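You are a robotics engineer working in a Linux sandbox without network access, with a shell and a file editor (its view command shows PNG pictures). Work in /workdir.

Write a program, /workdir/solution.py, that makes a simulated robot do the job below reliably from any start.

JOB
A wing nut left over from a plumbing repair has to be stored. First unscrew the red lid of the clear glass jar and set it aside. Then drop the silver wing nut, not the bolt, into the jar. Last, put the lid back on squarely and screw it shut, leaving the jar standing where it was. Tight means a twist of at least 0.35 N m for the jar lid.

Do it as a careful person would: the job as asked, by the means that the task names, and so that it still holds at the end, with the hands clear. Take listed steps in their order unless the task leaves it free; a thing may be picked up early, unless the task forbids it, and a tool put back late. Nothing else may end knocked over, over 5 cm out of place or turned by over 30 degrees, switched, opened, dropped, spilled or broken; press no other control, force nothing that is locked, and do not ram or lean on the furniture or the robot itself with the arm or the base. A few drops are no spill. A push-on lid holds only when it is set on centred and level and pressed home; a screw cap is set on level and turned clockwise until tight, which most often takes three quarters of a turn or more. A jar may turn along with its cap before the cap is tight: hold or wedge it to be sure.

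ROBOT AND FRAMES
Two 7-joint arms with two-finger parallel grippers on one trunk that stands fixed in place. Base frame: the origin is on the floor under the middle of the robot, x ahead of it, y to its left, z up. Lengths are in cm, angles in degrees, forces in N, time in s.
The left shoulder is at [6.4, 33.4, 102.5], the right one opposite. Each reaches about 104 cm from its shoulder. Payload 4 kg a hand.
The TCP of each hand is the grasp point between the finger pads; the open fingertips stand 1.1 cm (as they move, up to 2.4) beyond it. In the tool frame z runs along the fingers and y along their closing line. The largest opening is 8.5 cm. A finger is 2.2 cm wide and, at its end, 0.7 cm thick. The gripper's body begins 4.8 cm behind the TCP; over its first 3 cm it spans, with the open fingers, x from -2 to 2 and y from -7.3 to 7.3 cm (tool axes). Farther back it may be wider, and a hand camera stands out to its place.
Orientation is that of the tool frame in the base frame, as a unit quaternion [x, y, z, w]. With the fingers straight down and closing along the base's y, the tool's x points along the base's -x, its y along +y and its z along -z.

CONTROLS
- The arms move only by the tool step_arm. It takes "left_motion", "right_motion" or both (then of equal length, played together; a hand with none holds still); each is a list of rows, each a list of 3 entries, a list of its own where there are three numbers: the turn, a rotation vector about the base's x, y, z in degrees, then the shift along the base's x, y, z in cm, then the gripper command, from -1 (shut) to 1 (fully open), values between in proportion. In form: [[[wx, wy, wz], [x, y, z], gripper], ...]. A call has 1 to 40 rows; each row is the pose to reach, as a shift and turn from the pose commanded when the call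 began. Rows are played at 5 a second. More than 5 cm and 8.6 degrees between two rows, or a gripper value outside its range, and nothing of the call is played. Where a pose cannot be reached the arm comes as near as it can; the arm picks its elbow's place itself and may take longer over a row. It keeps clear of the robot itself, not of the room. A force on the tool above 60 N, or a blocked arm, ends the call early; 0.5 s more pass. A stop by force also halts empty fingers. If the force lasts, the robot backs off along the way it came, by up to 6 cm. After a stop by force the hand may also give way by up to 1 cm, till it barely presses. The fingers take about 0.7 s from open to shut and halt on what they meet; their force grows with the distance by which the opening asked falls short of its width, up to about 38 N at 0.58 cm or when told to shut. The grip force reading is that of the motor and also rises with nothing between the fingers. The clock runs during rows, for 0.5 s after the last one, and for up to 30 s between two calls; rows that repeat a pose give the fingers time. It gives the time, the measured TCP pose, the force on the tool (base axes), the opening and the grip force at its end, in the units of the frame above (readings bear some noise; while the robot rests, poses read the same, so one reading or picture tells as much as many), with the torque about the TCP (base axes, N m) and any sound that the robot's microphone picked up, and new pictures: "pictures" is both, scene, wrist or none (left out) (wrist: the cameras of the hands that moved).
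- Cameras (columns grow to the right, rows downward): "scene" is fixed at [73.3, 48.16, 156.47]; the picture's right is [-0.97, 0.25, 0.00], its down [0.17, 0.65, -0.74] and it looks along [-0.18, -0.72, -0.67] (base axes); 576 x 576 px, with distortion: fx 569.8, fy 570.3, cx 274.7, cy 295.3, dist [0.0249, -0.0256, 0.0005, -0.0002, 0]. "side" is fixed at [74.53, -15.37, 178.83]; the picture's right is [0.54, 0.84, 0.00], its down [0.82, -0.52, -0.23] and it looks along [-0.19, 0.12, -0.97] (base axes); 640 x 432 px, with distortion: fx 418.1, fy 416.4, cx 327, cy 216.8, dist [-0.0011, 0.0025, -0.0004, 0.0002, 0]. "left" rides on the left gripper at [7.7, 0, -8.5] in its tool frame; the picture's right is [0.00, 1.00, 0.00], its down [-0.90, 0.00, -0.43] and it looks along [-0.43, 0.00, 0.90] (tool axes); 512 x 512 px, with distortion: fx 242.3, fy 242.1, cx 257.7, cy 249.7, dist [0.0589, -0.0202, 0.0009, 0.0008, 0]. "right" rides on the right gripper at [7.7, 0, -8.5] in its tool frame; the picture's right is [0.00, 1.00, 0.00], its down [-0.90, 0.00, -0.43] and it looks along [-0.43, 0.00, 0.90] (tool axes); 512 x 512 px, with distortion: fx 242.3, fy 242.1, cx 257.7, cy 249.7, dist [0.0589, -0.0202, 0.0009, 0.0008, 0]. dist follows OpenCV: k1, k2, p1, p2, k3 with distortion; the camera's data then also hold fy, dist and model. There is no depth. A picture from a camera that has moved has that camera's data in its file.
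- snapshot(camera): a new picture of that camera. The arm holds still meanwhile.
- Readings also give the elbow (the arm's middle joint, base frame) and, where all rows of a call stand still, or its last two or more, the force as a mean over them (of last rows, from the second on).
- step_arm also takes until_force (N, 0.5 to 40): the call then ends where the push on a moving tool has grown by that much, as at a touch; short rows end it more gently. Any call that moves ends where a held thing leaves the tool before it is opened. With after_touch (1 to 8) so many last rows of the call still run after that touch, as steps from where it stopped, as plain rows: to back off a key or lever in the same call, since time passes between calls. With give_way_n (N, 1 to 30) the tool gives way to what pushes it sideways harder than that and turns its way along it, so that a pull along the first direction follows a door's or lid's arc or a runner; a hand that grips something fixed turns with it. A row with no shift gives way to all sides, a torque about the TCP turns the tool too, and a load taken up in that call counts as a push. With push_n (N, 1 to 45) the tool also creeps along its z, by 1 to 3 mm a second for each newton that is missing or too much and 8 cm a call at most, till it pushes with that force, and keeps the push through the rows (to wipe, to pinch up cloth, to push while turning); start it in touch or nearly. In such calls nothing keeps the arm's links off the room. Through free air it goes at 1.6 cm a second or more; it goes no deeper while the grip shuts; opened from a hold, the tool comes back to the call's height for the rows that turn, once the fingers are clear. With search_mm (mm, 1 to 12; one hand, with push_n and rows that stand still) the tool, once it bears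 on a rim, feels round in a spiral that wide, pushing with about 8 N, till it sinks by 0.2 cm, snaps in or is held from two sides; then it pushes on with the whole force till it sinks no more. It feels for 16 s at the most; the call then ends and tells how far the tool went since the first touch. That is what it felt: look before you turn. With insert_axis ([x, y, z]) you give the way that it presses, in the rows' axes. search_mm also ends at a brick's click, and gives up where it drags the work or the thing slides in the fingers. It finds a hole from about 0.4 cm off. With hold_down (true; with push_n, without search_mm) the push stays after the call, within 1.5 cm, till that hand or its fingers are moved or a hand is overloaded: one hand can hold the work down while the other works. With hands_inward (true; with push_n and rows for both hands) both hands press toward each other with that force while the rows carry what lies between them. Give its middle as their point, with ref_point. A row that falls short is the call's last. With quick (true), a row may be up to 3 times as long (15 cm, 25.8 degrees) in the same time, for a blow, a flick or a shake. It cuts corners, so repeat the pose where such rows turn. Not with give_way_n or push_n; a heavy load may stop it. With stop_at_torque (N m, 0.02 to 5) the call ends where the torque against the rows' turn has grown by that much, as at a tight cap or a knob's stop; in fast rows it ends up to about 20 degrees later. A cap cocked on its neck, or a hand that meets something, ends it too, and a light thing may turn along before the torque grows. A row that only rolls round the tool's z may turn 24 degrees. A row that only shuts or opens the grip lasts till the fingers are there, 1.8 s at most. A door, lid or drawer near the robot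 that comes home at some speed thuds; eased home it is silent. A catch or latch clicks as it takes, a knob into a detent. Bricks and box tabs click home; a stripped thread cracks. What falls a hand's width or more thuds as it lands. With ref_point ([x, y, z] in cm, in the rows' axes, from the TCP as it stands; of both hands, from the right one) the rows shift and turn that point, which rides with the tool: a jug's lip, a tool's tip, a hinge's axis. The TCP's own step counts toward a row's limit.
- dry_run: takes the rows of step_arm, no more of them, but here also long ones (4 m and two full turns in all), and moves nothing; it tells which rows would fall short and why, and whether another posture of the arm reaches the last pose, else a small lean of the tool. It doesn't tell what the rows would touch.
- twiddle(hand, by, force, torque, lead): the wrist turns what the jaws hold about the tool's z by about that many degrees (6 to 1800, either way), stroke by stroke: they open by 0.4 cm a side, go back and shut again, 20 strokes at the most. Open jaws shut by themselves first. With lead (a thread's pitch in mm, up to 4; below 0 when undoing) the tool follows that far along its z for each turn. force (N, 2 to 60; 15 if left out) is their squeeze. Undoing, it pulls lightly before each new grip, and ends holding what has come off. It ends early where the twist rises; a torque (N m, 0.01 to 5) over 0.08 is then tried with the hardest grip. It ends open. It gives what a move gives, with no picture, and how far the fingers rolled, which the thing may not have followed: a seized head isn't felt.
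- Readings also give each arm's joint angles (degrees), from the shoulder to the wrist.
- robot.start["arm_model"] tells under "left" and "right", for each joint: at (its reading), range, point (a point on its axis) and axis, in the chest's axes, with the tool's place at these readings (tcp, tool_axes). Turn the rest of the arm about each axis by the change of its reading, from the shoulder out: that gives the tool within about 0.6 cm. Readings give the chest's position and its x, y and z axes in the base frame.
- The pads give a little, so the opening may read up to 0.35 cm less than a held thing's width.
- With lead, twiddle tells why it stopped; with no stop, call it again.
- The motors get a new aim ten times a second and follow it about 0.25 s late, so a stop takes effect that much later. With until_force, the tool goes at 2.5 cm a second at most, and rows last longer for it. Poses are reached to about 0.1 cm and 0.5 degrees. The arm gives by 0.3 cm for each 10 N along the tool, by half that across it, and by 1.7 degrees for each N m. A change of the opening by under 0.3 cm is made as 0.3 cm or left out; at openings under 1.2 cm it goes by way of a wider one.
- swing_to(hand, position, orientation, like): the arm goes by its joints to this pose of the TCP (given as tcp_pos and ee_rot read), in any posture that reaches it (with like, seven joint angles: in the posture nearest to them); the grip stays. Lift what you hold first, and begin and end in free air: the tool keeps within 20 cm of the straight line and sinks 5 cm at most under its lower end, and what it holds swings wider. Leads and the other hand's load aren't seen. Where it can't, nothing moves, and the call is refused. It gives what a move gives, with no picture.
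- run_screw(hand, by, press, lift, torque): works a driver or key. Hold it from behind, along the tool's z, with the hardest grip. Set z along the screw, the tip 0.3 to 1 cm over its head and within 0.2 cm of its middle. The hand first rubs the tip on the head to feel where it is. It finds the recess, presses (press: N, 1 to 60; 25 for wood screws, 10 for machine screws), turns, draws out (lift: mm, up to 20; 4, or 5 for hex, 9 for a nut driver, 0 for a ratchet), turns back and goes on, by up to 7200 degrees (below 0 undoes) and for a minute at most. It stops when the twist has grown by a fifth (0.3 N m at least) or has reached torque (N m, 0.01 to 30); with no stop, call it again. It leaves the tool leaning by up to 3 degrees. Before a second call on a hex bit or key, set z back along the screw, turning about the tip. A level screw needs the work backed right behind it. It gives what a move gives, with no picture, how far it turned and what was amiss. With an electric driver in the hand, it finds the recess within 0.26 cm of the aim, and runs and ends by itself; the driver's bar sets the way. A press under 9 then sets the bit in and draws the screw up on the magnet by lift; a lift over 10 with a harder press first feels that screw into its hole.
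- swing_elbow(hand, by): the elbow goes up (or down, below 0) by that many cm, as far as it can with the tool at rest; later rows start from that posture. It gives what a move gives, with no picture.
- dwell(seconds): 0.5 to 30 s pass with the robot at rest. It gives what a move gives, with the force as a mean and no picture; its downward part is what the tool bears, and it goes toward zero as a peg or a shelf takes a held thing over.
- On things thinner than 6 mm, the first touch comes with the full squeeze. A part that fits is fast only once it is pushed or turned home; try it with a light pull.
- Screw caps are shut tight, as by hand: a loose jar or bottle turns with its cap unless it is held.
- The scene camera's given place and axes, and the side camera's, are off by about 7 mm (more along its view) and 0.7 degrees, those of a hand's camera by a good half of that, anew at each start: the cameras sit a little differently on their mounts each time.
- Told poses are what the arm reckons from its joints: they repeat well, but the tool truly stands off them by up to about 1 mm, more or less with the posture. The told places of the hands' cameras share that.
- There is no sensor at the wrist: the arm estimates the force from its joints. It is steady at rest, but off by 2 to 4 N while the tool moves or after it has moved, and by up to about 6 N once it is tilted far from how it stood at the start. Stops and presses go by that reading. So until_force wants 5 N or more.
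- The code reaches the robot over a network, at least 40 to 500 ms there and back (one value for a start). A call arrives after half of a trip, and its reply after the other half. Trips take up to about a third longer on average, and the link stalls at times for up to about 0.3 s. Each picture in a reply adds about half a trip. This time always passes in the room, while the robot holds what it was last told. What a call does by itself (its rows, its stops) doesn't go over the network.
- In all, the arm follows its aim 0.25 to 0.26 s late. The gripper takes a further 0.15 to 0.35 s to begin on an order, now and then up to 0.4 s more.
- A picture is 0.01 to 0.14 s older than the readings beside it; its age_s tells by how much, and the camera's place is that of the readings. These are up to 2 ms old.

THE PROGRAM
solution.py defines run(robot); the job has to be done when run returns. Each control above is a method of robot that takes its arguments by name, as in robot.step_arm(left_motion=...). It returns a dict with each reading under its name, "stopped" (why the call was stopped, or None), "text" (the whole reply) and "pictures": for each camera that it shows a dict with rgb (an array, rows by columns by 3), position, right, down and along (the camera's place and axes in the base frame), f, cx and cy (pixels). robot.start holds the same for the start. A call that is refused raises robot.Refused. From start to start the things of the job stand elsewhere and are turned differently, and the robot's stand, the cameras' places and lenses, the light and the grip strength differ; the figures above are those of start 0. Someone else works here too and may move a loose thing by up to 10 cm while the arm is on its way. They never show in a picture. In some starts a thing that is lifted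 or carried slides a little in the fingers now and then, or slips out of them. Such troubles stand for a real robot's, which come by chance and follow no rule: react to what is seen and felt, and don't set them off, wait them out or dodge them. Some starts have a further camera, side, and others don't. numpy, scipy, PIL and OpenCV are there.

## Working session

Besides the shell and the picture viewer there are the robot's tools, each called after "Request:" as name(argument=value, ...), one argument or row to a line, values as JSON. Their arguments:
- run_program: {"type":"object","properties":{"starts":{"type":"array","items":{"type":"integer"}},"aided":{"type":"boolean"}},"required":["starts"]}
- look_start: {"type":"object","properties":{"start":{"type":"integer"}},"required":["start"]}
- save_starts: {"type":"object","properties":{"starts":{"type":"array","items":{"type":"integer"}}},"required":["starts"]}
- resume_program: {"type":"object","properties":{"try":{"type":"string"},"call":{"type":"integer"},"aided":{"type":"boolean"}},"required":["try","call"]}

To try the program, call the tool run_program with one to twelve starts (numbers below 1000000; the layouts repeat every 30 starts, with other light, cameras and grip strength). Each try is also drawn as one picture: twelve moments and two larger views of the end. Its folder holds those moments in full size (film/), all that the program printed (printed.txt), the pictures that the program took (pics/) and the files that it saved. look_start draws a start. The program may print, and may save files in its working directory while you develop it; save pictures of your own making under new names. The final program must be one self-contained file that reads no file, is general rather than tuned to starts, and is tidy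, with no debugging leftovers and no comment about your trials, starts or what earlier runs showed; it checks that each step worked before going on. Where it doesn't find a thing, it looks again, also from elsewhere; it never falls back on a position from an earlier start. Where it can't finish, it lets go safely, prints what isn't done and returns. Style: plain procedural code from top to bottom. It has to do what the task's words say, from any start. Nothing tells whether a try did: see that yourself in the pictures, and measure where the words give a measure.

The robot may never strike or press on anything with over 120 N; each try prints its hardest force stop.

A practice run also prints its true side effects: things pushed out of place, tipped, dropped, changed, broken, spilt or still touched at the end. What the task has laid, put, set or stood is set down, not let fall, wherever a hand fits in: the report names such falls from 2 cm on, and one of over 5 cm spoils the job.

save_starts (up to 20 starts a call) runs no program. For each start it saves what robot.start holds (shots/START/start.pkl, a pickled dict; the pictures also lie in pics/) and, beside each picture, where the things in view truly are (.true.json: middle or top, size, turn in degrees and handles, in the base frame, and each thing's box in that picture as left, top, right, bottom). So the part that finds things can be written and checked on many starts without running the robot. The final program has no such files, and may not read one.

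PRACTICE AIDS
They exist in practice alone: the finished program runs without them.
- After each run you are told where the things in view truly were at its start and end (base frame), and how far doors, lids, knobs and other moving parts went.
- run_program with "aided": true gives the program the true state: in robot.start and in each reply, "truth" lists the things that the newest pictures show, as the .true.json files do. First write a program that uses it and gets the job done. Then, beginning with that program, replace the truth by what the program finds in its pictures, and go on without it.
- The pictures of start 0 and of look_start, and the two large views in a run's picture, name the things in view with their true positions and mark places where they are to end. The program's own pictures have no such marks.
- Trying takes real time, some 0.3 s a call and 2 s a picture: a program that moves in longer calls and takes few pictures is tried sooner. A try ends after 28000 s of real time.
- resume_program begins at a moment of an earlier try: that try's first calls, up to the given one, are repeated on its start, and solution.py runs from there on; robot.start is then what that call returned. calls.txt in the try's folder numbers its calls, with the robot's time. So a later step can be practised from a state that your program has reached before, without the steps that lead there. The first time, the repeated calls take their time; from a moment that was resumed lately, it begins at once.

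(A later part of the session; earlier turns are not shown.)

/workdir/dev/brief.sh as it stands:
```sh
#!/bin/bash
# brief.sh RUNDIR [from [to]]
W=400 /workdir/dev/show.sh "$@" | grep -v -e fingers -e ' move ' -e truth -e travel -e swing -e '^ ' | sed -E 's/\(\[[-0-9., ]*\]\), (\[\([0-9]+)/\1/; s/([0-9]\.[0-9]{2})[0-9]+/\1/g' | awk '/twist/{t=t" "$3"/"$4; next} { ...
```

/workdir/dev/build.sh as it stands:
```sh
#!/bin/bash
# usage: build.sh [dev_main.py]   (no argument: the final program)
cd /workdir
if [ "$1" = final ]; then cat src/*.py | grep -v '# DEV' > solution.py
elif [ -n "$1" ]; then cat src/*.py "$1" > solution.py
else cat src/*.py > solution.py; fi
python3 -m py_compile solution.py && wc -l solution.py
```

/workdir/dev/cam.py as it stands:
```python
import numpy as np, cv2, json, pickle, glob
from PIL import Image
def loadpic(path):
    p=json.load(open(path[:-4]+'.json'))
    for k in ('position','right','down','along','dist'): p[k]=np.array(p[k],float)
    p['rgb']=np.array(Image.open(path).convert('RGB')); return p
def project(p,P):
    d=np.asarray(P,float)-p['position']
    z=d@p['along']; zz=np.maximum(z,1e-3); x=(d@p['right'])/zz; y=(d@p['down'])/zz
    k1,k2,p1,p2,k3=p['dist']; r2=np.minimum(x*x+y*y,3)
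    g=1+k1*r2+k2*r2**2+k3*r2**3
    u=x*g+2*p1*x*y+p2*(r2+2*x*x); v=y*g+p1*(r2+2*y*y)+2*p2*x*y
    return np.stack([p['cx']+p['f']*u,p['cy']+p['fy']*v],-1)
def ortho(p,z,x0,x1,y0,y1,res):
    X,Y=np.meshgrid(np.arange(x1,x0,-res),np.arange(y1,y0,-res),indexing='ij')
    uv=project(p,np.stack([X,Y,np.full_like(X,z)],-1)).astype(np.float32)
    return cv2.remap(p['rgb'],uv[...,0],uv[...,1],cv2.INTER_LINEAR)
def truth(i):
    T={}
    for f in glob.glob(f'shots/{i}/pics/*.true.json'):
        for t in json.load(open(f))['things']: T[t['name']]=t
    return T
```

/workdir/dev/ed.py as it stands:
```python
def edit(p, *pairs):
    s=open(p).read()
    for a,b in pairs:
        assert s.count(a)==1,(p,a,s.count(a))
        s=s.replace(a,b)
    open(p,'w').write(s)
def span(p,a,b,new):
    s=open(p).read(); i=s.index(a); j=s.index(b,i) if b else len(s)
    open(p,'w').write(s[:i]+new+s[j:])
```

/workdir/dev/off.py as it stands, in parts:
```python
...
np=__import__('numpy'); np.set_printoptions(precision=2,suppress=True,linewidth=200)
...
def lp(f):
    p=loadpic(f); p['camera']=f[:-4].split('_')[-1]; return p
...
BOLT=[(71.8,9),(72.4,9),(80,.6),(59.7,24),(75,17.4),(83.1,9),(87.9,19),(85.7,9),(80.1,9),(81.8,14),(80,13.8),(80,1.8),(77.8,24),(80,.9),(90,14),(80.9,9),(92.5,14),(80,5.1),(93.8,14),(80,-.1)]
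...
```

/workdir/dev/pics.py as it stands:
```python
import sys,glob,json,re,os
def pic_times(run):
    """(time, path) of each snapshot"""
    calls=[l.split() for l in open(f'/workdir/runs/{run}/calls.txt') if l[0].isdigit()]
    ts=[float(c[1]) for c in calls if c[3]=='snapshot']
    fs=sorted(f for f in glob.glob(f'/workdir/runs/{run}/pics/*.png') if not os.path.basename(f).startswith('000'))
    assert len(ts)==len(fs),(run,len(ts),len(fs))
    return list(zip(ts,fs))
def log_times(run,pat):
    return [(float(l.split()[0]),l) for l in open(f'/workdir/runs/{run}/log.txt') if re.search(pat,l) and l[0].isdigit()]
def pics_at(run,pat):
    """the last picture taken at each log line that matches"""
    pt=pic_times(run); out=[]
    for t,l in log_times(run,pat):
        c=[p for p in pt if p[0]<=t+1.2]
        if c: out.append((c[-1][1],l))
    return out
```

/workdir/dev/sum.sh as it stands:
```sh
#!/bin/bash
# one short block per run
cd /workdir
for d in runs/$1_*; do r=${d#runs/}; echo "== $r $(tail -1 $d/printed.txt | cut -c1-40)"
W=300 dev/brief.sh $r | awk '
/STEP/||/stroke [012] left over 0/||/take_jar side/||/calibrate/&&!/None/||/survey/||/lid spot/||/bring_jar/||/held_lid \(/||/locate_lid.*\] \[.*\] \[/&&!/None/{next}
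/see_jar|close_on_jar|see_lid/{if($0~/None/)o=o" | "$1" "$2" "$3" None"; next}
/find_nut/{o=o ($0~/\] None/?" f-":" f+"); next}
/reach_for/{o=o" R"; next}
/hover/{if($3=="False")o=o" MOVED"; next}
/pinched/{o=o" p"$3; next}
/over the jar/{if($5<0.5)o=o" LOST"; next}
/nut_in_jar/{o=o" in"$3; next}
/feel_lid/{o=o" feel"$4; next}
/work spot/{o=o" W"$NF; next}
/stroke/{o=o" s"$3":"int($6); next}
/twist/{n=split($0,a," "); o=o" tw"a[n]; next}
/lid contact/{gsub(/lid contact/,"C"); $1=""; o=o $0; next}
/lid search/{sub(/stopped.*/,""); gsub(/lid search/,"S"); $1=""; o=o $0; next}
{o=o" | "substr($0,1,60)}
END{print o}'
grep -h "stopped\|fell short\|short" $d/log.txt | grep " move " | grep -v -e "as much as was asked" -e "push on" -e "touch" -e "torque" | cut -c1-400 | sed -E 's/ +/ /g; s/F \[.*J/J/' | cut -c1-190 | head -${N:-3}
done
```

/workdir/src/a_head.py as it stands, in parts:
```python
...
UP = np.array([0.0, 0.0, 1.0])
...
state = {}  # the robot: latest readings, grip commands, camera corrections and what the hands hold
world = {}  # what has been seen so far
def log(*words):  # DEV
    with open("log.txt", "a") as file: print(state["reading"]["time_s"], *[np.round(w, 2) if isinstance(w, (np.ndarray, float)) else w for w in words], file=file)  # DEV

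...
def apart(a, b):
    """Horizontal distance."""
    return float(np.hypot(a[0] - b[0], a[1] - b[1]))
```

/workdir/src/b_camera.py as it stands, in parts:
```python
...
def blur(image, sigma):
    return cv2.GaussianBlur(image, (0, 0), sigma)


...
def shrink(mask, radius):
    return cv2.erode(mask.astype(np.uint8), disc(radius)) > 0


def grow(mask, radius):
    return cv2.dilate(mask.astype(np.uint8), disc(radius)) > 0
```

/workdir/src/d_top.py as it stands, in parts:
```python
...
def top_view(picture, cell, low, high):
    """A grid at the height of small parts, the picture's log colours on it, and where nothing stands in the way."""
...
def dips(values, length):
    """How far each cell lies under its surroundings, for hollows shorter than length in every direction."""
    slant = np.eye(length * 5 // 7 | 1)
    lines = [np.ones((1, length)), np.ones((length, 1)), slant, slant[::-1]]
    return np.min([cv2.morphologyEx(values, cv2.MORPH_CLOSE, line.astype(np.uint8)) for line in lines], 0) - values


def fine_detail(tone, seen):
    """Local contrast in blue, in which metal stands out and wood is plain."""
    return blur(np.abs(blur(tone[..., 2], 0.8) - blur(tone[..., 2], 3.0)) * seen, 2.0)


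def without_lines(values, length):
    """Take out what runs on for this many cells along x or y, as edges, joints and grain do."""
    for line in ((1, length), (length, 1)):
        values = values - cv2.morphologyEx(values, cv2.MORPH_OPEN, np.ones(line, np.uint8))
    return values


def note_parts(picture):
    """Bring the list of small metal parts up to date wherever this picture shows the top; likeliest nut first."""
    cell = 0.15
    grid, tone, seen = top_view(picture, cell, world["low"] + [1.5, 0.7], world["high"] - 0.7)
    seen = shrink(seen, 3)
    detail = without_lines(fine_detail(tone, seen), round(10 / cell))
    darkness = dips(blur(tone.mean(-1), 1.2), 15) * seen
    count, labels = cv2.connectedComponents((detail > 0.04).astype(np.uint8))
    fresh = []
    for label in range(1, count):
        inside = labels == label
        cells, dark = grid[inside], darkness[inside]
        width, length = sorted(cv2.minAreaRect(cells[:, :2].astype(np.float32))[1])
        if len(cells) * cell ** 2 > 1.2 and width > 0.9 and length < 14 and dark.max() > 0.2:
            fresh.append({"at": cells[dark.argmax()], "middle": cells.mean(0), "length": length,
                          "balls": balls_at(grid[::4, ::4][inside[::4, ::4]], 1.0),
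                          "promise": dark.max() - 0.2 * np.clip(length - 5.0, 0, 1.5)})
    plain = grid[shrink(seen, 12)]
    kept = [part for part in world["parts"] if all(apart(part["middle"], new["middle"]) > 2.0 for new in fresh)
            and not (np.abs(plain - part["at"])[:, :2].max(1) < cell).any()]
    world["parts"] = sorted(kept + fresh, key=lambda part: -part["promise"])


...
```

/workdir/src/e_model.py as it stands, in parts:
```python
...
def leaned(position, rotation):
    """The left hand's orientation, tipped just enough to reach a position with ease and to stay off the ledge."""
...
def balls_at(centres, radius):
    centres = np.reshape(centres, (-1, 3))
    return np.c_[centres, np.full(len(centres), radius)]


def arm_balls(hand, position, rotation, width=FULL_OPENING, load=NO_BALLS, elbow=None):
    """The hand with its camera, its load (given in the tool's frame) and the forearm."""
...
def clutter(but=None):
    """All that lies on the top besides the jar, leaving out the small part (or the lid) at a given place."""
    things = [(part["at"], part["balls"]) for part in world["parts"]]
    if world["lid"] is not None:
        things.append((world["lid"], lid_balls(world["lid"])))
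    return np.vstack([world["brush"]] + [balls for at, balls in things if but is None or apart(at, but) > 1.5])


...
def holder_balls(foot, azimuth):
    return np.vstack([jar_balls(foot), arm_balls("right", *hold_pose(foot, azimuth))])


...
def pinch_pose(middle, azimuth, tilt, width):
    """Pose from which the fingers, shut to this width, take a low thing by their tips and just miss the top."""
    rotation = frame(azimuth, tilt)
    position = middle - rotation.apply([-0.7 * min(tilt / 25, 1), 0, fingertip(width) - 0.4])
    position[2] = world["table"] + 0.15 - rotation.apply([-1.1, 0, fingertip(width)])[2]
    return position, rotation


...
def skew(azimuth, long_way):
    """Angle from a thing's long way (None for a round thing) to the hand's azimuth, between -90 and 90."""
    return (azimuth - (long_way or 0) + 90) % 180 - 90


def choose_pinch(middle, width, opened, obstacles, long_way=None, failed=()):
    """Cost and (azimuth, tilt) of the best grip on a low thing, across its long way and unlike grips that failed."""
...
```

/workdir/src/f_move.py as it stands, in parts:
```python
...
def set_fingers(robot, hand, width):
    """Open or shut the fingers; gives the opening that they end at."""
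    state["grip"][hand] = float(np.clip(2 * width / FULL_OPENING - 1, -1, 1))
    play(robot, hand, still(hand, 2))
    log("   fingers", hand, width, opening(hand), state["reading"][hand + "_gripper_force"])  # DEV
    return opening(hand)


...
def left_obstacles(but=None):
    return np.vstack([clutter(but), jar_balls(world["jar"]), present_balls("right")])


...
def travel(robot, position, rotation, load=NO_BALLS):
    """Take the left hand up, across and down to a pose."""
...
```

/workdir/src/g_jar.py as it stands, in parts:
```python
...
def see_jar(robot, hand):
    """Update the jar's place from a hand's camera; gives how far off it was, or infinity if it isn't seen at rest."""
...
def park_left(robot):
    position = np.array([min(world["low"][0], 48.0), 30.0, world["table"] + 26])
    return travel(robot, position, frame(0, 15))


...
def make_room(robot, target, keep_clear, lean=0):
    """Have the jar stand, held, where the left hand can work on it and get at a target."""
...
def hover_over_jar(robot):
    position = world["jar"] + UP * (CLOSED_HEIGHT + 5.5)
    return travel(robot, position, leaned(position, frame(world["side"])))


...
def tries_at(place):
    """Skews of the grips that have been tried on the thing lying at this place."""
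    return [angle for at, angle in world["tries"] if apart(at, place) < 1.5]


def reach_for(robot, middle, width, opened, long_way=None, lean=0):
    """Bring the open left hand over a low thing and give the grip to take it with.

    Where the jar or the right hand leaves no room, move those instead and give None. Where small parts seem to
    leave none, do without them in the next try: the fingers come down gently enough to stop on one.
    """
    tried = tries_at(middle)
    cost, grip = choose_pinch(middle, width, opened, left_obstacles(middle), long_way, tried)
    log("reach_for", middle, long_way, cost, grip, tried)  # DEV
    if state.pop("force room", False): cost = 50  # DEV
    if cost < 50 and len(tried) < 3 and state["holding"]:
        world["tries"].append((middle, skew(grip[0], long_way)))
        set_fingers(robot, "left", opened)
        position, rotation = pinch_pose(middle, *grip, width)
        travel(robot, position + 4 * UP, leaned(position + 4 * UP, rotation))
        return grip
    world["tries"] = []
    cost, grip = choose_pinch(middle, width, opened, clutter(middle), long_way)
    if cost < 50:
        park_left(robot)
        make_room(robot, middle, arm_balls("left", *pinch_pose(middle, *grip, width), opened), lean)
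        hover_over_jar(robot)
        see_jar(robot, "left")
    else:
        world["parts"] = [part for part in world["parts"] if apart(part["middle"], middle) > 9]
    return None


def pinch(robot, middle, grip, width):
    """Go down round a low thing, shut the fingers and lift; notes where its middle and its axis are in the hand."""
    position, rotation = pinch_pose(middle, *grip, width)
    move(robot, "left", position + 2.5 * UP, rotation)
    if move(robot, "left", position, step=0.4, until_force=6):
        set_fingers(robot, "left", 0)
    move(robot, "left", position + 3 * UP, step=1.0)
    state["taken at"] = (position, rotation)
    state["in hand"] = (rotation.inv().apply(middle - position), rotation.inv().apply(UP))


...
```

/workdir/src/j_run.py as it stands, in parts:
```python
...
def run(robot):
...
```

```bash
cd /workdir; cat > dev/t12.py <<'E'
exec(open('/workdir/dev/off.py').read())
from pics import *
from multiprocessing import Pool
def job(run):
    i=int(run.split('start')[1])%30
    out=[]
    s4,w4=pickle.load(open(f'/workdir/runs/{run}/step4.pkl','rb'))
    s1,w1=pickle.load(open(f'/workdir/runs/{run}/step1.pkl','rb'))
    s5,w5=pickle.load(open(f'/workdir/runs/{run}/step5.pkl','rb'))
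    used={f for f,l in pics_at(run,'find_nut|hover ')}
    for t,f in pic_times(run):
        first=t<=s1['reading']+1
        if not f.endswith('left.png') or not(first or f in used): continue
        s,w=(s1,w1) if first else (s4,w4)
        state.update(s); world.update(w)
        p=lp(f); ax=np.array([p['right'],p['down'],p['along']]); T=np.array([[0,1,0],[-.9,0,-.43],[-.43,0,.9]])
        R=Rotation.from_matrix(ax.T@T); tcp=p['position']-R.apply([7.7,0,-8.5])
        p['arms']=np.vstack([arm_balls('left',tcp,R,4.5 if tcp[2]<89 else 8.5)]+([] if first else [holder_balls(world['jar'],world['side'])]))
        cell=0.15
        grid, tone, seen = top_view(p, cell, world["low"] + [1.5, 0.7], world["high"] - 0.7)
        seen = shrink(seen, 3)
        detail = without_lines(fine_detail(tone, seen), round(10 / cell))
        darkness = dips(blur(tone.mean(-1), 1.2), 15) * seen
        count, labels = cv2.connectedComponents((detail > 0.04).astype(np.uint8))
        for label in range(1,count):
            inside=labels==label; cells=grid[inside]
            width, length = sorted(cv2.minAreaRect(cells[:, :2].astype(np.float32))[1])
            if len(cells)*cell**2>1.2 and width>0.9 and length<14:
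                m=cells.mean(0)
                kind='bolt' if apart(m,BOLT[i])<3 else 'nut' if min(apart(m,w4['nut']),apart(m,w5['nut']))<2.5 else 'other'
                out.append((kind,first,run,f[-12:-9],float(detail[inside].max()),float(darkness[inside].max()),len(cells)*cell**2,m[:2].round()))
    return out
runs=[os.path.basename(d) for d in sorted(glob.glob('/workdir/runs/02[67]_*')+glob.glob('/workdir/runs/018_*'))][5:]
res=sum(Pool(8).map(job,runs),[])
for first in (True,False):
  for n in('bolt','nut','other'):
    a=np.array([r[4:7] for r in res if r[0]==n and r[1]==first]); print(first,n,len(a),np.percentile(a,[0,5,50,95,100],axis=0).round(2).T.tolist(),'dark',(a[:,1]>0.2).sum(),'either',((a[:,1]>0.2)|(a[:,0]>0.14)).sum())
for r in res:
    if r[0]=='other' and (r[4]>0.14 or r[5]>0.2): print(r[1:4],np.round(r[4:7],2).tolist(),r[7])
E
time python3 dev/t12.py
```

```text
True bolt 50 [[0.09, 0.14, 0.19, 0.23, 0.28], [0.18, 0.22, 0.32, 0.46, 0.5], [1.37, 5.39, 12.39, 14.92, 15.68]] dark 48 either 49
True nut 49 [[0.13, 0.14, 0.24, 0.35, 0.39], [0.28, 0.33, 0.58, 0.86, 0.92], [3.28, 4.74, 6.48, 8.57, 9.29]] dark 49 either 49
True other 62 [[0.06, 0.07, 0.11, 0.22, 0.27], [0.03, 0.05, 0.14, 0.31, 0.34], [1.21, 1.26, 2.35, 7.89, 11.18]] dark 14 either 24
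False bolt 42 [[0.18, 0.19, 0.3, 0.44, 0.45], [0.09, 0.17, 0.55, 0.76, 1.15], [6.91, 10.1, 13.9, 18.98, 20.63]] dark 38 either 42
False nut 64 [[0.27, 0.3, 0.42, 0.53, 0.57], [0.42, 0.63, 1.03, 1.4, 1.49], [3.53, 6.17, 8.3, 12.86, 23.36]] dark 64 either 64
False other 167 [[0.05, 0.06, 0.14, 0.49, 0.71], [0.0, 0.0, 0.05, 0.34, 1.19], [1.24, 1.45, 5.33, 15.29, 24.37]] dark 21 either 85
(False, '026_start60', '118') [0.12, 0.27, 1.46] [ 61. -15.]
(False, '026_start60', '123') [0.16, 0.1, 13.34] [62. -8.]
(False, '026_start60', '123') [0.18, 0.06, 8.66] [ 62. -24.]
(False, '026_start61', '120') [0.26, 0.22, 13.0] [84. 17.]
(False, '026_start61', '125') [0.12, 0.2, 5.74] [68.  4.]
(False, '026_start61', '125') [0.53, 1.19, 2.02] [72. 17.]
(False, '026_start61', '125') [0.39, 0.9, 1.3] [74. 17.]
(False, '026_start61', '125') [0.37, 0.21, 7.31] [81. 18.]
(False, '026_start61', '125') [0.23, 0.36, 3.46] [87. 17.]
(False, '026_start62', '121') [0.24, 0.05, 15.01] [61.  9.]
(False, '026_start62', '121') [0.22, 0.05, 8.28] [61. 20.]
(True, '026_start63', '004') [0.18, 0.28, 2.45] [50.  0.]
(False, '026_start63', '118') [0.15, 0.29, 2.66] [50.  0.]
(False, '026_start63', '118') [0.15, 0.0, 1.24] [55. 30.]
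(False, '026_start63', '123') [0.26, 0.11, 12.46] [50.  2.]
(False, '026_start63', '123') [0.41, 0.65, 6.34] [60. 20.]
(False, '026_start64', '117') [0.14, 0.03, 12.49] [ 66. -42.]
(False, '026_start64', '117') [0.26, 0.61, 5.49] [75. 14.]
(False, '026_start64', '121') [0.34, 0.09, 9.49] [56. -9.]
(False, '026_start65', '125') [0.47, 0.2, 4.81] [60.  2.]
(False, '026_start65', '125') [0.54, 0.18, 6.5] [60. 11.]
(False, '026_start66', '107') [0.39, 0.05, 12.49] [66. 23.]
(False, '026_start66', '112') [0.21, 0.0, 7.88] [74. 16.]
(False, '026_start66', '125') [0.39, 0.04, 12.08] [66. 24.]
(False, '026_start66', '129') [0.4, 0.02, 6.93] [71. 24.]
(False, '026_start66', '142') [0.4, 0.05, 11.56] [66. 24.]
(False, '026_start66', '146') [0.57, 0.03, 15.16] [73. 25.]
(False, '026_start66', '159') [0.4, 0.04, 11.63] [66. 24.]
(False, '026_start66', '176') [0.38, 0.04, 11.34] [67. 24.]
(False, '026_start66', '180') [0.41, 0.06, 8.59] [72. 24.]
(True, '026_start67', '004') [0.08, 0.21, 2.9] [ 60. -14.]
(True, '026_start67', '006') [0.14, 0.29, 3.74] [ 60. -13.]
(False, '026_start67', '116') [0.45, 0.05, 7.31] [62. 16.]
(False, '026_start68', '120') [0.16, 0.17, 12.49] [67. -3.]
(False, '026_start68', '125') [0.31, 0.07, 9.63] [66. -6.]
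(False, '026_start69', '118') [0.3, 0.02, 5.8] [67.  5.]
(False, '026_start69', '123') [0.42, 0.02, 9.97] [78.  4.]
(False, '026_start70', '117') [0.38, 0.02, 10.66] [76.  3.]
(False, '026_start70', '121') [0.38, 0.0, 7.85] [79.  3.]
(False, '026_start71', '120') [0.17, 0.2, 12.56] [61. -9.]
(False, '026_start71', '120') [0.23, 0.19, 10.6] [62.  5.]
(False, '026_start71', '120') [0.16, 0.03, 7.72] [64.  8.]
(False, '026_start71', '125') [0.37, 0.13, 12.69] [61. -0.]
(False, '026_start71', '125') [0.65, 0.6, 13.25] [76. 22.]
(False, '026_start71', '149') [0.15, 0.15, 11.52] [61. -9.]
(False, '026_start71', '149') [0.24, 0.17, 19.91] [64.  6.]
(False, '026_start71', '152') [0.5, 0.07, 11.3] [83. 22.]
(False, '026_start71', '152') [0.14, 0.1, 4.16] [99.  5.]
(False, '026_start71', '156') [0.46, 0.39, 6.77] [60. -4.]
(False, '026_start71', '156') [0.49, 0.38, 19.04] [75. 22.]
(False, '027_start36', '107') [0.4, 0.01, 14.0] [66. 24.]
(False, '027_start36', '111') [0.35, 0.01, 13.34] [73. 17.]
(True, '027_start39', '006') [0.25, 0.17, 7.09] [ 56. -20.]
(True, '027_start39', '006') [0.15, 0.14, 3.56] [56.  6.]
(True, '027_start39', '006') [0.16, 0.28, 2.2] [56. 12.]
(True, '027_start39', '006') [0.14, 0.2, 1.51] [56. 20.]
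(False, '027_start39', '116') [0.4, 0.0, 11.97] [78.  4.]
(False, '027_start39', '116') [0.3, 0.0, 2.5] [89. 21.]
(False, '027_start39', '116') [0.26, 0.09, 7.52] [ 95. -25.]
(False, '027_start39', '120') [0.4, 0.01, 8.28] [80.  3.]
(False, '027_start39', '120') [0.28, 0.1, 9.67] [ 95. -19.]
(True, '027_start40', '004') [0.17, 0.17, 3.33] [ 61. -38.]
(True, '027_start40', '004') [0.15, 0.14, 3.92] [ 61. -34.]
(True, '027_start40', '004') [0.13, 0.21, 2.48] [ 61. -22.]
(True, '027_start40', '004') [0.19, 0.19, 3.76] [61. 13.]
(True, '027_start40', '006') [0.15, 0.18, 4.5] [ 61. -34.]
(True, '027_start40', '006') [0.14, 0.22, 1.35] [61.  2.]
(True, '027_start40', '006') [0.14, 0.22, 6.7] [61. 11.]
(False, '027_start40', '120') [0.42, 0.04, 12.82] [77.  5.]
(False, '027_start40', '125') [0.42, 0.03, 10.12] [80.  4.]
(True, '027_start72', '004') [0.11, 0.32, 1.26] [41.  1.]
(False, '027_start72', '106') [0.44, 0.01, 16.45] [57. 18.]
(False, '027_start72', '106') [0.34, 0.04, 5.33] [71. 32.]
(False, '027_start72', '111') [0.26, 0.01, 4.72] [53. 10.]
(False, '027_start72', '111') [0.49, 0.0, 13.79] [66. 20.]
(False, '027_start72', '111') [0.14, 0.22, 3.87] [80.  5.]
(False, '027_start72', '123') [0.43, 0.01, 15.32] [57. 17.]
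(False, '027_start72', '123') [0.23, 0.0, 2.86] [71. 31.]
(False, '027_start72', '126') [0.45, 0.01, 16.16] [64. 13.]
(False, '027_start72', '130') [0.34, 0.3, 16.67] [78. 10.]
(True, '027_start73', '004') [0.27, 0.08, 8.93] [67. 22.]
(True, '027_start73', '006') [0.23, 0.06, 7.74] [68. 22.]
(False, '027_start73', '117') [0.41, 0.05, 5.22] [70. 22.]
(False, '027_start74', '120') [0.15, 0.06, 4.0] [61. 21.]
(False, '027_start74', '125') [0.15, 0.11, 10.42] [74.  7.]
(True, '027_start75', '006') [0.1, 0.31, 1.26] [ 56. -15.]
(False, '027_start76', '117') [0.43, 0.05, 15.57] [60. 12.]
(False, '027_start76', '122') [0.27, 0.0, 2.32] [62. 11.]
(False, '027_start76', '122') [0.45, 0.04, 8.32] [64. 15.]
(False, '027_start76', '122') [0.71, 0.23, 9.49] [80. 21.]
(False, '027_start76', '122') [0.32, 0.6, 4.03] [92. 10.]
(False, '027_start76', '134') [0.43, 0.05, 14.56] [60. 11.]
(False, '027_start76', '137') [0.46, 0.05, 13.32] [63.  8.]
(False, '027_start76', '137') [0.59, 0.25, 6.8] [77. 21.]
(False, '027_start76', '141') [0.5, 0.04, 15.21] [66.  7.]
(True, '027_start77', '004') [0.22, 0.13, 11.18] [ 61. -36.]
(True, '027_start77', '006') [0.19, 0.07, 7.9] [ 61. -37.]
(False, '027_start77', '117') [0.1, 0.26, 5.54] [ 61. -12.]
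(False, '027_start77', '123') [0.16, 0.08, 9.22] [62. -8.]
(False, '027_start78', '117') [0.29, 0.02, 2.66] [76. 18.]
(False, '027_start78', '122') [0.43, 0.01, 10.17] [83. 16.]
(True, '027_start79', '004') [0.12, 0.32, 1.4] [ 60. -10.]
(False, '027_start79', '121') [0.17, 0.0, 1.98] [60.  6.]
(False, '027_start79', '136') [0.71, 0.21, 24.37] [61. 11.]
(True, '027_start96', '004') [0.15, 0.34, 2.32] [55. -5.]
(True, '027_start96', '004') [0.17, 0.21, 2.27] [ 85. -37.]
(True, '027_start96', '006') [0.1, 0.29, 3.13] [55. -3.]
(False, '027_start96', '108') [0.42, 0.03, 10.96] [66. 25.]
(False, '027_start96', '112') [0.29, 0.01, 5.51] [74. 17.]
real	0m2.839s
user	0m4.733s
sys	0m0.569s
```

```bash
cd /workdir; python3 - <<'E'
exec(open('dev/ed.py').read())
edit('src/d_top.py',
('''        if len(cells) * cell ** 2 > 1.2 and width > 0.9 and length < 14 and dark.max() > 0.2:
''','''        area = len(cells) * cell ** 2
        if area > 1.2 and width > 0.9 and length < 14 and dark.max() > (0.2 if area < 5 else 0.13):
'''),
('''    plain = grid[shrink(seen, 12)]''','''    plain = grid[shrink(seen & (detail < 0.12), 12)]'''),
(''', "length": length,
''',''',
'''))
span('src/g_jar.py','def reach_for(','def pinch(','''def free_grip(middle, width, opened, long_way):
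    """The best grip on a low thing with the jar out of the way; trims the margin round small parts if need be."""
    for _ in range(4):
        cost, grip = choose_pinch(middle, width, opened, clutter(middle), long_way)
        if cost < 50:
            return grip
        for part in world["parts"]:
            part["balls"][:, 3] -= 0.6 * (apart(part["middle"], middle) < 9)
    return None


def reach_for(robot, middle, width, opened, long_way=None, lean=0):
    """Bring the open left hand over a low thing and give the grip to take it with.

    Where the jar or the right hand leaves no room, move those instead and give None.
    """
    tried, best = tries_at(middle), free_grip(middle, width, opened, long_way)
    cost, grip = choose_pinch(middle, width, opened, left_obstacles(middle), long_way, tried)
    log("reach_for", middle, long_way, cost, grip, tried)  # DEV
    if state.pop("force room", False): cost = 50  # DEV
    if cost < 50 and len(tried) < 3 and state["holding"]:
        world["tries"].append((middle, skew(grip[0], long_way)))
        set_fingers(robot, "left", opened)
        position, rotation = pinch_pose(middle, *grip, width)
        return grip if travel(robot, position + 4 * UP, leaned(position + 4 * UP, rotation)) else None
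    world["tries"] = []
    if best is not None:
        park_left(robot)
        make_room(robot, middle, arm_balls("left", *pinch_pose(middle, *best, width), opened), lean)
        hover_over_jar(robot)
        see_jar(robot, "left")
    return None


''')
E
grep -n '"length"' src/*.py; sed -n '/^def note_parts/,/^def find_hub/p' src/d_top.py; dev/build.sh
```

```text
def note_parts(picture):
    """Bring the list of small metal parts up to date wherever this picture shows the top; likeliest nut first."""
    cell = 0.15
    grid, tone, seen = top_view(picture, cell, world["low"] + [1.5, 0.7], world["high"] - 0.7)
    seen = shrink(seen, 3)
    detail = without_lines(fine_detail(tone, seen), round(10 / cell))
    darkness = dips(blur(tone.mean(-1), 1.2), 15) * seen
    count, labels = cv2.connectedComponents((detail > 0.04).astype(np.uint8))
    fresh = []
    for label in range(1, count):
        inside = labels == label
        cells, dark = grid[inside], darkness[inside]
        width, length = sorted(cv2.minAreaRect(cells[:, :2].astype(np.float32))[1])
        area = len(cells) * cell ** 2
        if area > 1.2 and width > 0.9 and length < 14 and dark.max() > (0.2 if area < 5 else 0.13):
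            fresh.append({"at": cells[dark.argmax()], "middle": cells.mean(0),
                          "balls": balls_at(grid[::4, ::4][inside[::4, ::4]], 1.0),
                          "promise": dark.max() - 0.2 * np.clip(length - 5.0, 0, 1.5)})
    plain = grid[shrink(seen & (detail < 0.12), 12)]
    kept = [part for part in world["parts"] if all(apart(part["middle"], new["middle"]) > 2.0 for new in fresh)
            and not (np.abs(plain - part["at"])[:, :2].max(1) < cell).any()]
    world["parts"] = sorted(kept + fresh, key=lambda part: -part["promise"])


def find_hub(picture, near):
1510 solution.py
```

```bash
cd /workdir; python3 - <<'E'
exec(open('dev/ed.py').read())
edit('src/d_top.py',
('''                          "balls": balls_at(grid[::4, ::4][inside[::4, ::4]], 1.0),
''','''                          "whole": seen[grow(inside, 2)].all(),
                          "balls": balls_at(grid[::4, ::4][inside[::4, ::4]], 1.0),
'''),
('''    kept = [part for part in world["parts"] if all(apart(part["middle"], new["middle"]) > 2.0 for new in fresh)
            and not (np.abs(plain - part["at"])[:, :2].max(1) < cell).any()]
''','''    kept = [part for part in world["parts"] if not (np.abs(plain - part["at"])[:, :2].max(1) < cell).any()
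            and not any(new["whole"] and apart(part["middle"], new["middle"]) < 2.0 for new in fresh)]
'''))
E
dev/build.sh; cat >> dev/sum.sh <<'E'
python3 - $1 <<'P'
import sys,glob,pickle,numpy as np
B=[(71.8,9),(72.4,9),(80,.6),(59.7,24),(75,17.4),(83.1,9),(87.9,19),(85.7,9),(80.1,9),(81.8,14),(80,13.8),(80,1.8),(77.8,24),(80,.9),(90,14),(80.9,9),(92.5,14),(80,5.1),(93.8,14),(80,-.1)]
out=[]
for d in sorted(glob.glob(f'/workdir/runs/{sys.argv[1]}_*')):
    i=int(d.split('start')[1])%30
    if i>=20: continue
    for st in (1,6):
        try: s,w=pickle.load(open(f'{d}/step{st}.pkl','rb'))
        except Exception: continue
        b=np.vstack([p['balls'] for p in w['parts']]+[np.zeros((1,4))])
        gap=max(np.hypot(b[:,0]-B[i][0],b[:,1]-B[i][1]-dy).min() for dy in(-2,0,2))
        if gap>1.2: print('BOLT NOT KNOWN',d,st,round(gap,1))
    out.append(len(w['parts']))
print('parts at the end',out)
P
E
```

```text
1511 solution.py
```

Request:
run_program(
  starts=[79,49,30,31,32,33,34,35,43,44,45,46],
)

```text
start 79: the program ran to its end; ended at 328 s after 199 calls; force stops 0; side effects: none; picture: runs/028_start79/film.png
truly, at the start (base frame, cm): glass jar middle [91.2, -3.2, 84.9], turned 140.0 degrees; wing nut middle [66.9, 12.8, 81.0], turned -53.0 degrees; parts jar top [91.2, -3.2, 80.4], turned 140.0 degrees
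truly, at the end (base frame, cm): glass jar middle [91.4, -2.9, 84.9], turned 141.0 degrees; wing nut middle [92.4, -1.5, 81.0], turned -34.0 degrees; parts jar top [91.4, -2.9, 80.4], turned 141.0 degrees; jar lid middle [91.4, -2.9, 89.4], turned -64.0 degrees; bolt middle [80.0, -0.1, 80.9], turned -90.0 degrees; hand brush middle [78.7, -30.0, 83.9], turned -5.0 degrees; tube light switch rocker middle [91.8, 28.0, 134.3], turned to 7.0 degrees (shut -7.0, open 7.0)
truly, parts that move: tube light switch rocker turns from -7 (shut) to 7 (open) degrees: 7 at the start, 7 to 7 on the way, 7 at the end; left low cupboard door turns from 0 (shut) to 108 (open) degrees: 0 at the start, 0 to 0 on the way, 0 at the end
Done: the nut is in the jar, and the jar is shut and in its place.

start 49: the program ran to its end; ended at 399 s after 215 calls; force stops 0; side effects: none; picture: runs/028_start49/film.png
truly, at the start (base frame, cm): glass jar middle [91.2, -3.2, 84.9], turned 140.0 degrees; wing nut middle [66.9, 12.8, 81.0], turned -53.0 degrees; parts jar top [91.2, -3.2, 80.4], turned 140.0 degrees
truly, at the end (base frame, cm): glass jar middle [91.5, -2.9, 84.9], turned 130.0 degrees; wing nut middle [90.4, -4.3, 80.9], turned -36.0 degrees; parts jar top [91.5, -2.9, 80.4], turned 130.0 degrees; jar lid middle [91.5, -2.9, 89.4], turned -47.0 degrees; bolt middle [80.0, -0.1, 80.9], turned -90.0 degrees; hand brush middle [78.7, -30.0, 83.9], turned -5.0 degrees
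truly, parts that move: left low cupboard door turns from 0 (shut) to 108 (open) degrees: 0 at the start, 0 to 0 on the way, 0 at the end
Done: the nut is in the jar, and the jar is shut and in its place.

start 30: the program ran to its end; ended at 318 s after 204 calls; force stops 0; side effects: none; picture: runs/028_start30/film.png
truly, at the start (base frame, cm): glass jar middle [85.2, -13.6, 84.9], turned 162.0 degrees; wing nut middle [69.1, -12.9, 81.0], turned 167.0 degrees; parts jar top [85.2, -13.6, 80.4], turned 162.0 degrees
truly, at the end (base frame, cm): glass jar middle [85.1, -13.6, 84.9], turned 158.0 degrees; wing nut middle [83.9, -13.7, 81.4], turned 171.0 degrees; parts jar top [85.1, -13.6, 80.4], turned 158.0 degrees; jar lid middle [85.1, -13.6, 89.4], turned -130.0 degrees; hand brush middle [78.7, -35.0, 83.9], turned -5.0 degrees; bolt middle [71.8, 9.0, 80.9], turned -90.0 degrees
truly, parts that move: left low cupboard door turns from 0 (shut) to 108 (open) degrees: 0 at the start, 0 to 0 on the way, 0 at the end; tube light switch rocker turns from -7 (shut) to 7 (open) degrees: 7 at the start, 7 to 7 on the way, 7 at the end; right low cupboard door turns from 0 (shut) to 108 (open) degrees: 0 at the start, 0 to 0 on the way, 0 at the end
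Done: the nut is in the jar, and the jar is shut and in its place.

start 31: the program ran to its end; ended at 357 s after 204 calls; force stops 0; side effects: none; picture: runs/028_start31/film.png
truly, at the start (base frame, cm): glass jar middle [86.1, -18.0, 84.9], turned 78.0 degrees; wing nut middle [78.4, 5.5, 81.0], turned -133.0 degrees; parts jar top [86.1, -18.0, 80.4], turned 78.0 degrees; bolt middle [72.4, 9.0, 80.9], turned -90.0 degrees
truly, at the end (base frame, cm): glass jar middle [86.1, -18.0, 84.9], turned 78.0 degrees; wing nut middle [84.9, -18.6, 81.5], turned 180.0 degrees; parts jar top [86.1, -18.0, 80.4], turned 78.0 degrees; jar lid middle [86.1, -18.0, 89.4], turned -161.0 degrees; hand brush middle [78.7, -35.0, 83.9], turned -5.0 degrees; bolt middle [72.4, 9.0, 80.9], turned -90.0 degrees
truly, parts that move: left low cupboard door turns from 0 (shut) to 108 (open) degrees: 0 at the start, 0 to 0 on the way, 0 at the end; tube light switch rocker turns from -7 (shut) to 7 (open) degrees: 7 at the start, 7 to 7 on the way, 7 at the end
Done: the nut is in the jar, and the jar is shut and in its place.

start 32: the program ran to its end; ended at 304 s after 201 calls; force stops 0; side effects: none; picture: runs/028_start32/film.png
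truly, at the start (base frame, cm): glass jar middle [67.5, -6.2, 84.9], turned 1.0 degrees; wing nut middle [63.9, 16.5, 81.0], turned -101.0 degrees; parts jar top [67.5, -6.2, 80.4], turned 1.0 degrees; jar lid middle [67.5, -6.2, 89.4], turned 1.0 degrees
truly, at the end (base frame, cm): glass jar middle [67.7, -6.3, 84.9], turned -1.0 degrees; wing nut middle [67.5, -6.3, 81.4], turned -158.0 degrees; parts jar top [67.7, -6.3, 80.4], turned -1.0 degrees; jar lid middle [67.7, -6.3, 89.4], turned 133.0 degrees; bolt middle [80.0, 0.6, 80.9], turned -90.0 degrees; hand brush middle [78.7, -30.0, 83.9], turned -5.0 degrees
truly, parts that move: left low cupboard door turns from 0 (shut) to 108 (open) degrees: 0 at the start, 0 to 0 on the way, 0 at the end
Done: the nut is in the jar, and the jar is shut and in its place.

start 33: the program ran to its end; ended at 419 s after 257 calls; force stops 0; side effects: none; picture: runs/028_start33/film.png
truly, at the start (base frame, cm): glass jar middle [79.0, -3.9, 84.9], turned -143.0 degrees; wing nut middle [56.1, 6.0, 81.0], turned 41.0 degrees; parts jar top [79.0, -3.9, 80.4], turned -143.0 degrees; bolt middle [59.7, 24.0, 80.9], turned -90.0 degrees
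truly, at the end (base frame, cm): glass jar middle [79.2, -4.1, 84.9], turned -151.0 degrees; wing nut middle [79.9, -5.7, 80.9], turned -158.0 degrees; parts jar top [79.2, -4.1, 80.4], turned -151.0 degrees; jar lid middle [79.2, -4.1, 89.4], turned -33.0 degrees; hand brush middle [68.7, -20.0, 83.9], turned -5.0 degrees; bolt middle [59.7, 24.0, 80.9], turned -90.0 degrees
truly, parts that move: right low cupboard door turns from 0 (shut) to 108 (open) degrees: 0 at the start, 0 to 0 on the way, 0 at the end; left low cupboard door turns from 0 (shut) to 108 (open) degrees: 0 at the start, 0 to 0 on the way, 0 at the end
Done: the nut is in the jar, and the jar is shut and in its place.

start 34: the program ran to its end; ended at 347 s after 212 calls; force stops 0; side effects: none; picture: runs/028_start34/film.png
truly, at the start (base frame, cm): glass jar middle [61.2, -17.4, 84.9], turned 57.0 degrees; wing nut middle [63.0, -9.7, 81.0], turned -157.0 degrees; parts jar top [61.2, -17.4, 80.4], turned 57.0 degrees; jar lid middle [61.2, -17.4, 89.4], turned 57.0 degrees; bolt middle [75.0, 17.4, 80.9], turned -90.0 degrees
truly, at the end (base frame, cm): glass jar middle [61.1, -17.1, 84.9], turned 61.0 degrees; wing nut middle [59.1, -17.6, 81.4], turned 97.0 degrees; parts jar top [61.1, -17.1, 80.4], turned 61.0 degrees; jar lid middle [61.1, -17.1, 89.4], turned 155.0 degrees; hand brush middle [73.7, -30.0, 83.9], turned -5.0 degrees; bolt middle [75.0, 17.4, 80.9], turned -90.0 degrees
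truly, parts that move: right low cupboard door turns from 0 (shut) to 108 (open) degrees: 0 at the start, 0 to 0 on the way, 0 at the end; left low cupboard door turns from 0 (shut) to 108 (open) degrees: 0 at the start, 0 to 0 on the way, 0 at the end
Done: the nut is in the jar, and the jar is shut and in its place.

start 35: the program ran to its end; ended at 385 s after 214 calls; force stops 0; side effects: none; picture: runs/028_start35/film.png
truly, at the start (base frame, cm): glass jar middle [85.5, -13.9, 84.9], turned -118.0 degrees; wing nut middle [67.4, 6.9, 81.0], turned -115.0 degrees; parts jar top [85.5, -13.9, 80.4], turned -118.0 degrees
truly, at the end (base frame, cm): glass jar middle [85.4, -14.2, 84.9], turned -121.0 degrees; wing nut middle [83.9, -13.3, 80.9], turned 60.0 degrees; parts jar top [85.4, -14.2, 80.4], turned -121.0 degrees; jar lid middle [85.4, -14.2, 89.4], turned -11.0 degrees; hand brush middle [78.7, -35.0, 83.9], turned -5.0 degrees; bolt middle [83.1, 9.0, 80.9], turned -90.0 degrees
truly, parts that move: left low cupboard door turns from 0 (shut) to 108 (open) degrees: 0 at the start, 0 to 0 on the way, 0 at the end; tube light switch rocker turns from -7 (shut) to 7 (open) degrees: 7 at the start, 7 to 7 on the way, 7 at the end
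Done: the nut is in the jar, and the jar is shut and in its place.

start 43: the program ran to its end; ended at 377 s after 204 calls; force stops 0; side effects: none; picture: runs/028_start43/film.png
truly, at the start (base frame, cm): glass jar middle [96.2, -13.3, 84.9], turned -47.0 degrees; wing nut middle [67.8, 13.9, 81.0], turned -124.0 degrees; parts jar top [96.2, -13.3, 80.4], turned -47.0 degrees
truly, at the end (base frame, cm): glass jar middle [96.4, -13.4, 84.9], turned -50.0 degrees; wing nut middle [96.9, -13.8, 81.4], turned -160.0 degrees; parts jar top [96.4, -13.4, 80.4], turned -50.0 degrees; jar lid middle [96.4, -13.4, 89.4], turned 52.0 degrees; hand brush middle [78.7, -30.0, 83.9], turned -5.0 degrees; bolt middle [80.0, 0.9, 80.9], turned -90.0 degrees
truly, parts that move: left low cupboard door turns from 0 (shut) to 108 (open) degrees: 0 at the start, 0 to 0 on the way, 0 at the end
Done: the nut is in the jar, and the jar is shut and in its place.

start 44: the program ran to its end; ended at 356 s after 199 calls; force stops 0; side effects: none; picture: runs/028_start44/film.png
truly, at the start (base frame, cm): glass jar middle [95.6, -15.0, 84.9], turned -69.0 degrees; wing nut middle [70.9, 12.6, 81.0], turned 88.0 degrees; parts jar top [95.6, -15.0, 80.4], turned -69.0 degrees
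truly, at the end (base frame, cm): glass jar middle [95.6, -15.0, 84.9], turned -66.0 degrees; wing nut middle [95.6, -14.9, 81.4], turned -158.0 degrees; parts jar top [95.6, -15.0, 80.4], turned -66.0 degrees; jar lid middle [95.6, -15.0, 89.4], turned 47.0 degrees; hand brush middle [78.7, -30.0, 83.9], turned -5.0 degrees; bolt middle [90.0, 14.0, 80.9], turned -90.0 degrees
truly, parts that move: left low cupboard door turns from 0 (shut) to 108 (open) degrees: 0 at the start, 0 to 0 on the way, 0 at the end
Done: the nut is in the jar, and the jar is shut and in its place.

start 45: the program ran to its end; ended at 296 s after 200 calls; force stops 0; side effects: none; picture: runs/028_start45/film.png
truly, at the start (base frame, cm): glass jar middle [74.8, 1.8, 84.9], turned -89.0 degrees; wing nut middle [58.4, 14.9, 81.0], turned -129.0 degrees; parts jar top [74.8, 1.8, 80.4], turned -89.0 degrees
truly, at the end (base frame, cm): glass jar middle [75.0, 1.6, 84.9], turned -91.0 degrees; wing nut middle [74.9, 1.6, 81.4], turned -178.0 degrees; parts jar top [75.0, 1.6, 80.4], turned -91.0 degrees; jar lid middle [75.0, 1.6, 89.4], turned 26.0 degrees; bolt middle [80.9, 9.0, 80.9], turned -90.0 degrees; hand brush middle [73.7, -35.0, 83.9], turned -5.0 degrees; tube light switch rocker middle [86.8, 23.0, 134.3], turned to 7.0 degrees (shut -7.0, open 7.0); folded quilt middle [67.4, 60.1, 79.7], its own corners [[42.8, 40.2, 78.9], [43.0, 40.1, 80.5], [91.9, 40.0, 80.1], [91.9, 40.0, 78.9]], 50% lying open
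truly, parts that move: tube light switch rocker turns from -7 (shut) to 7 (open) degrees: 7 at the start, 7 to 7 on the way, 7 at the end; left low cupboard door turns from 0 (shut) to 108 (open) degrees: 0 at the start, 0 to 0 on the way, 0 at the end
Done: the nut is in the jar, and the jar is shut and in its place.

start 46: the program ran to its end; ended at 331 s after 200 calls; force stops 0; side effects: none; picture: runs/028_start46/film.png
truly, at the start (base frame, cm): glass jar middle [84.2, -5.9, 84.9], turned 50.0 degrees; wing nut middle [74.9, 6.5, 81.0], turned -49.0 degrees; parts jar top [84.2, -5.9, 80.4], turned 50.0 degrees
truly, at the end (base frame, cm): glass jar middle [84.4, -5.9, 84.9], turned 49.0 degrees; wing nut middle [82.7, -5.5, 80.9], turned 71.0 degrees; parts jar top [84.4, -5.9, 80.4], turned 49.0 degrees; jar lid middle [84.4, -5.9, 89.4], turned 155.0 degrees; hand brush middle [73.7, -30.0, 83.9], turned -5.0 degrees; bolt middle [92.5, 14.0, 80.9], turned -90.0 degrees
truly, parts that move: left low cupboard door turns from 0 (shut) to 108 (open) degrees: 0 at the start, 0 to 0 on the way, 0 at the end
Done: the nut is in the jar, and the jar is shut and in its place.
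```

```bash
cd /workdir; dev/sum.sh 028; grep -h "no view" runs/028*/log.txt
```

```text
== 028_start30 Done: the nut is in the jar, and the jar
 W6.17 feel90.13 f+ R p1.4 in0.29 R C 60 [-0.01 -0.03 0.66] S [-0.22 -0.12 -0.28] feel90.43 s2:14 tw0.59/-0.23 s3:88 tw0.71/-0.52 feel90.15
== 028_start31 Done: the nut is in the jar, and the jar
 W4.91 feel90.15 f+ R p1.25 in0.23 R C 60 [0.04 0. 0.82] S [-0.14 0.01 -0.05] feel90.45 s2:20 tw0.61/-0.69 s3:88 tw0.66/-0.5 feel90.15
== 028_start32 Done: the nut is in the jar, and the jar
 W1.59 feel90.11 f+ R p1.23 in0.38 R C 60 [-0.04 -0.01 -0.03] feel90.42 s2:15 tw0.63/-0.21 s3:88 tw1.32/-1.07 feel90.11
== 028_start33 Done: the nut is in the jar, and the jar
 W2.65 feel90.17 f+ R MOVED f+ f+ R p1.39 LOST in0.01 f+ f+ R p0.0 f+ f+ R p1.51 in0.3 R C 45 [-0.07 -0.02 -0.19] feel90.48 s2:8 tw0.59/-0.46 s3:87 tw1.19/-0.46 feel90.16
200.9 move left [58.44 -8.58 97.77] miss [ 2.93 13.2 0.04] J [ 44 46 33 54 -18 82 -55] stopped in row 4 (left hand): the held thing left the tool; the commanded pose is now the measured one 
232.5 move left [62.02 7.95 85.62] miss [-0.01 0.01 0.04] J [ 34 51 22 64 -18 68 -18] stopped in row 4 (left hand): the held thing left the tool; the commanded pose is now the measured one [
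== 028_start34 Done: the nut is in the jar, and the jar
 W5.22 feel90.13 f+ R p1.4 in0.27 R C 45 [-0.01 0.02 0.82] S [-0.13 -0.06 -0.08] feel90.44 s1:24 tw-0.05/-0.07 s2:16 tw0.57/-0.52 s3:88 tw1.17/-1.43 feel90.15
== 028_start35 Done: the nut is in the jar, and the jar
 W9.44 feel90.16 f+ R MOVED f+ f+ R p1.29 in0.2 R C 60 [-0.11 -0.04 -0.11] feel90.49 s2:5 tw0.48/-0.53 s3:88 tw1.77/-1.84 feel90.19
== 028_start43 Done: the nut is in the jar, and the jar
 W6.46 feel90.24 f- f+ R p1.25 in0.38 R C 60 [-0.03 -0.03 -0.24] feel90.55 s2:9 tw0.53/-0.4 s3:86 tw1.03/-0.76 feel90.28
== 028_start44 Done: the nut is in the jar, and the jar
 W5.36 feel90.13 f+ R p1.28 in0.35 R C 60 [-0.05 -0.02 -0.09] feel90.4 s2:11 tw0.53/-0.23 s3:88 tw1.05/-0.66 feel90.13
== 028_start45 Done: the nut is in the jar, and the jar
 W1.44 feel90.18 f+ R p1.28 in0.43 R C 60 [ 0.03 -0.03 -0.06] feel90.51 s2:11 tw0.53/-0.63 s3:88 tw1.07/-1.24 feel90.17
== 028_start46 Done: the nut is in the jar, and the jar
 W1.91 feel90.22 f+ R p1.4 in0.26 R C 60 [ 0.02 -0.02 0.89] S [-0.13 -0.04 -0.02] feel90.5 s2:8 tw0.63/-0.6 s3:87 tw1.2/-1.5 feel90.2
== 028_start49 Done: the nut is in the jar, and the jar
 W5.96 feel90.17 f+ R MOVED f+ R p1.23 in0.12 R C 60 [ 0.03 -0.04 0.74] S [-0.12 -0.05 -0.11] feel90.46 s2:14 tw0.33/-0.75 s3:87 tw0.82/-1.11 feel90.13
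== 028_start79 Done: the nut is in the jar, and the jar
 W6.91 feel90.15 f+ R p1.43 in0.27 R C 30 [-0. 0.06 -0.07] feel90.43 s2:17 tw0.78/-0.25 s3:87 tw1.03/-0.86 feel90.15
parts at the end [6, 3, 2, 11, 3, 2, 2, 4, 3, 2, 7, 6]
```

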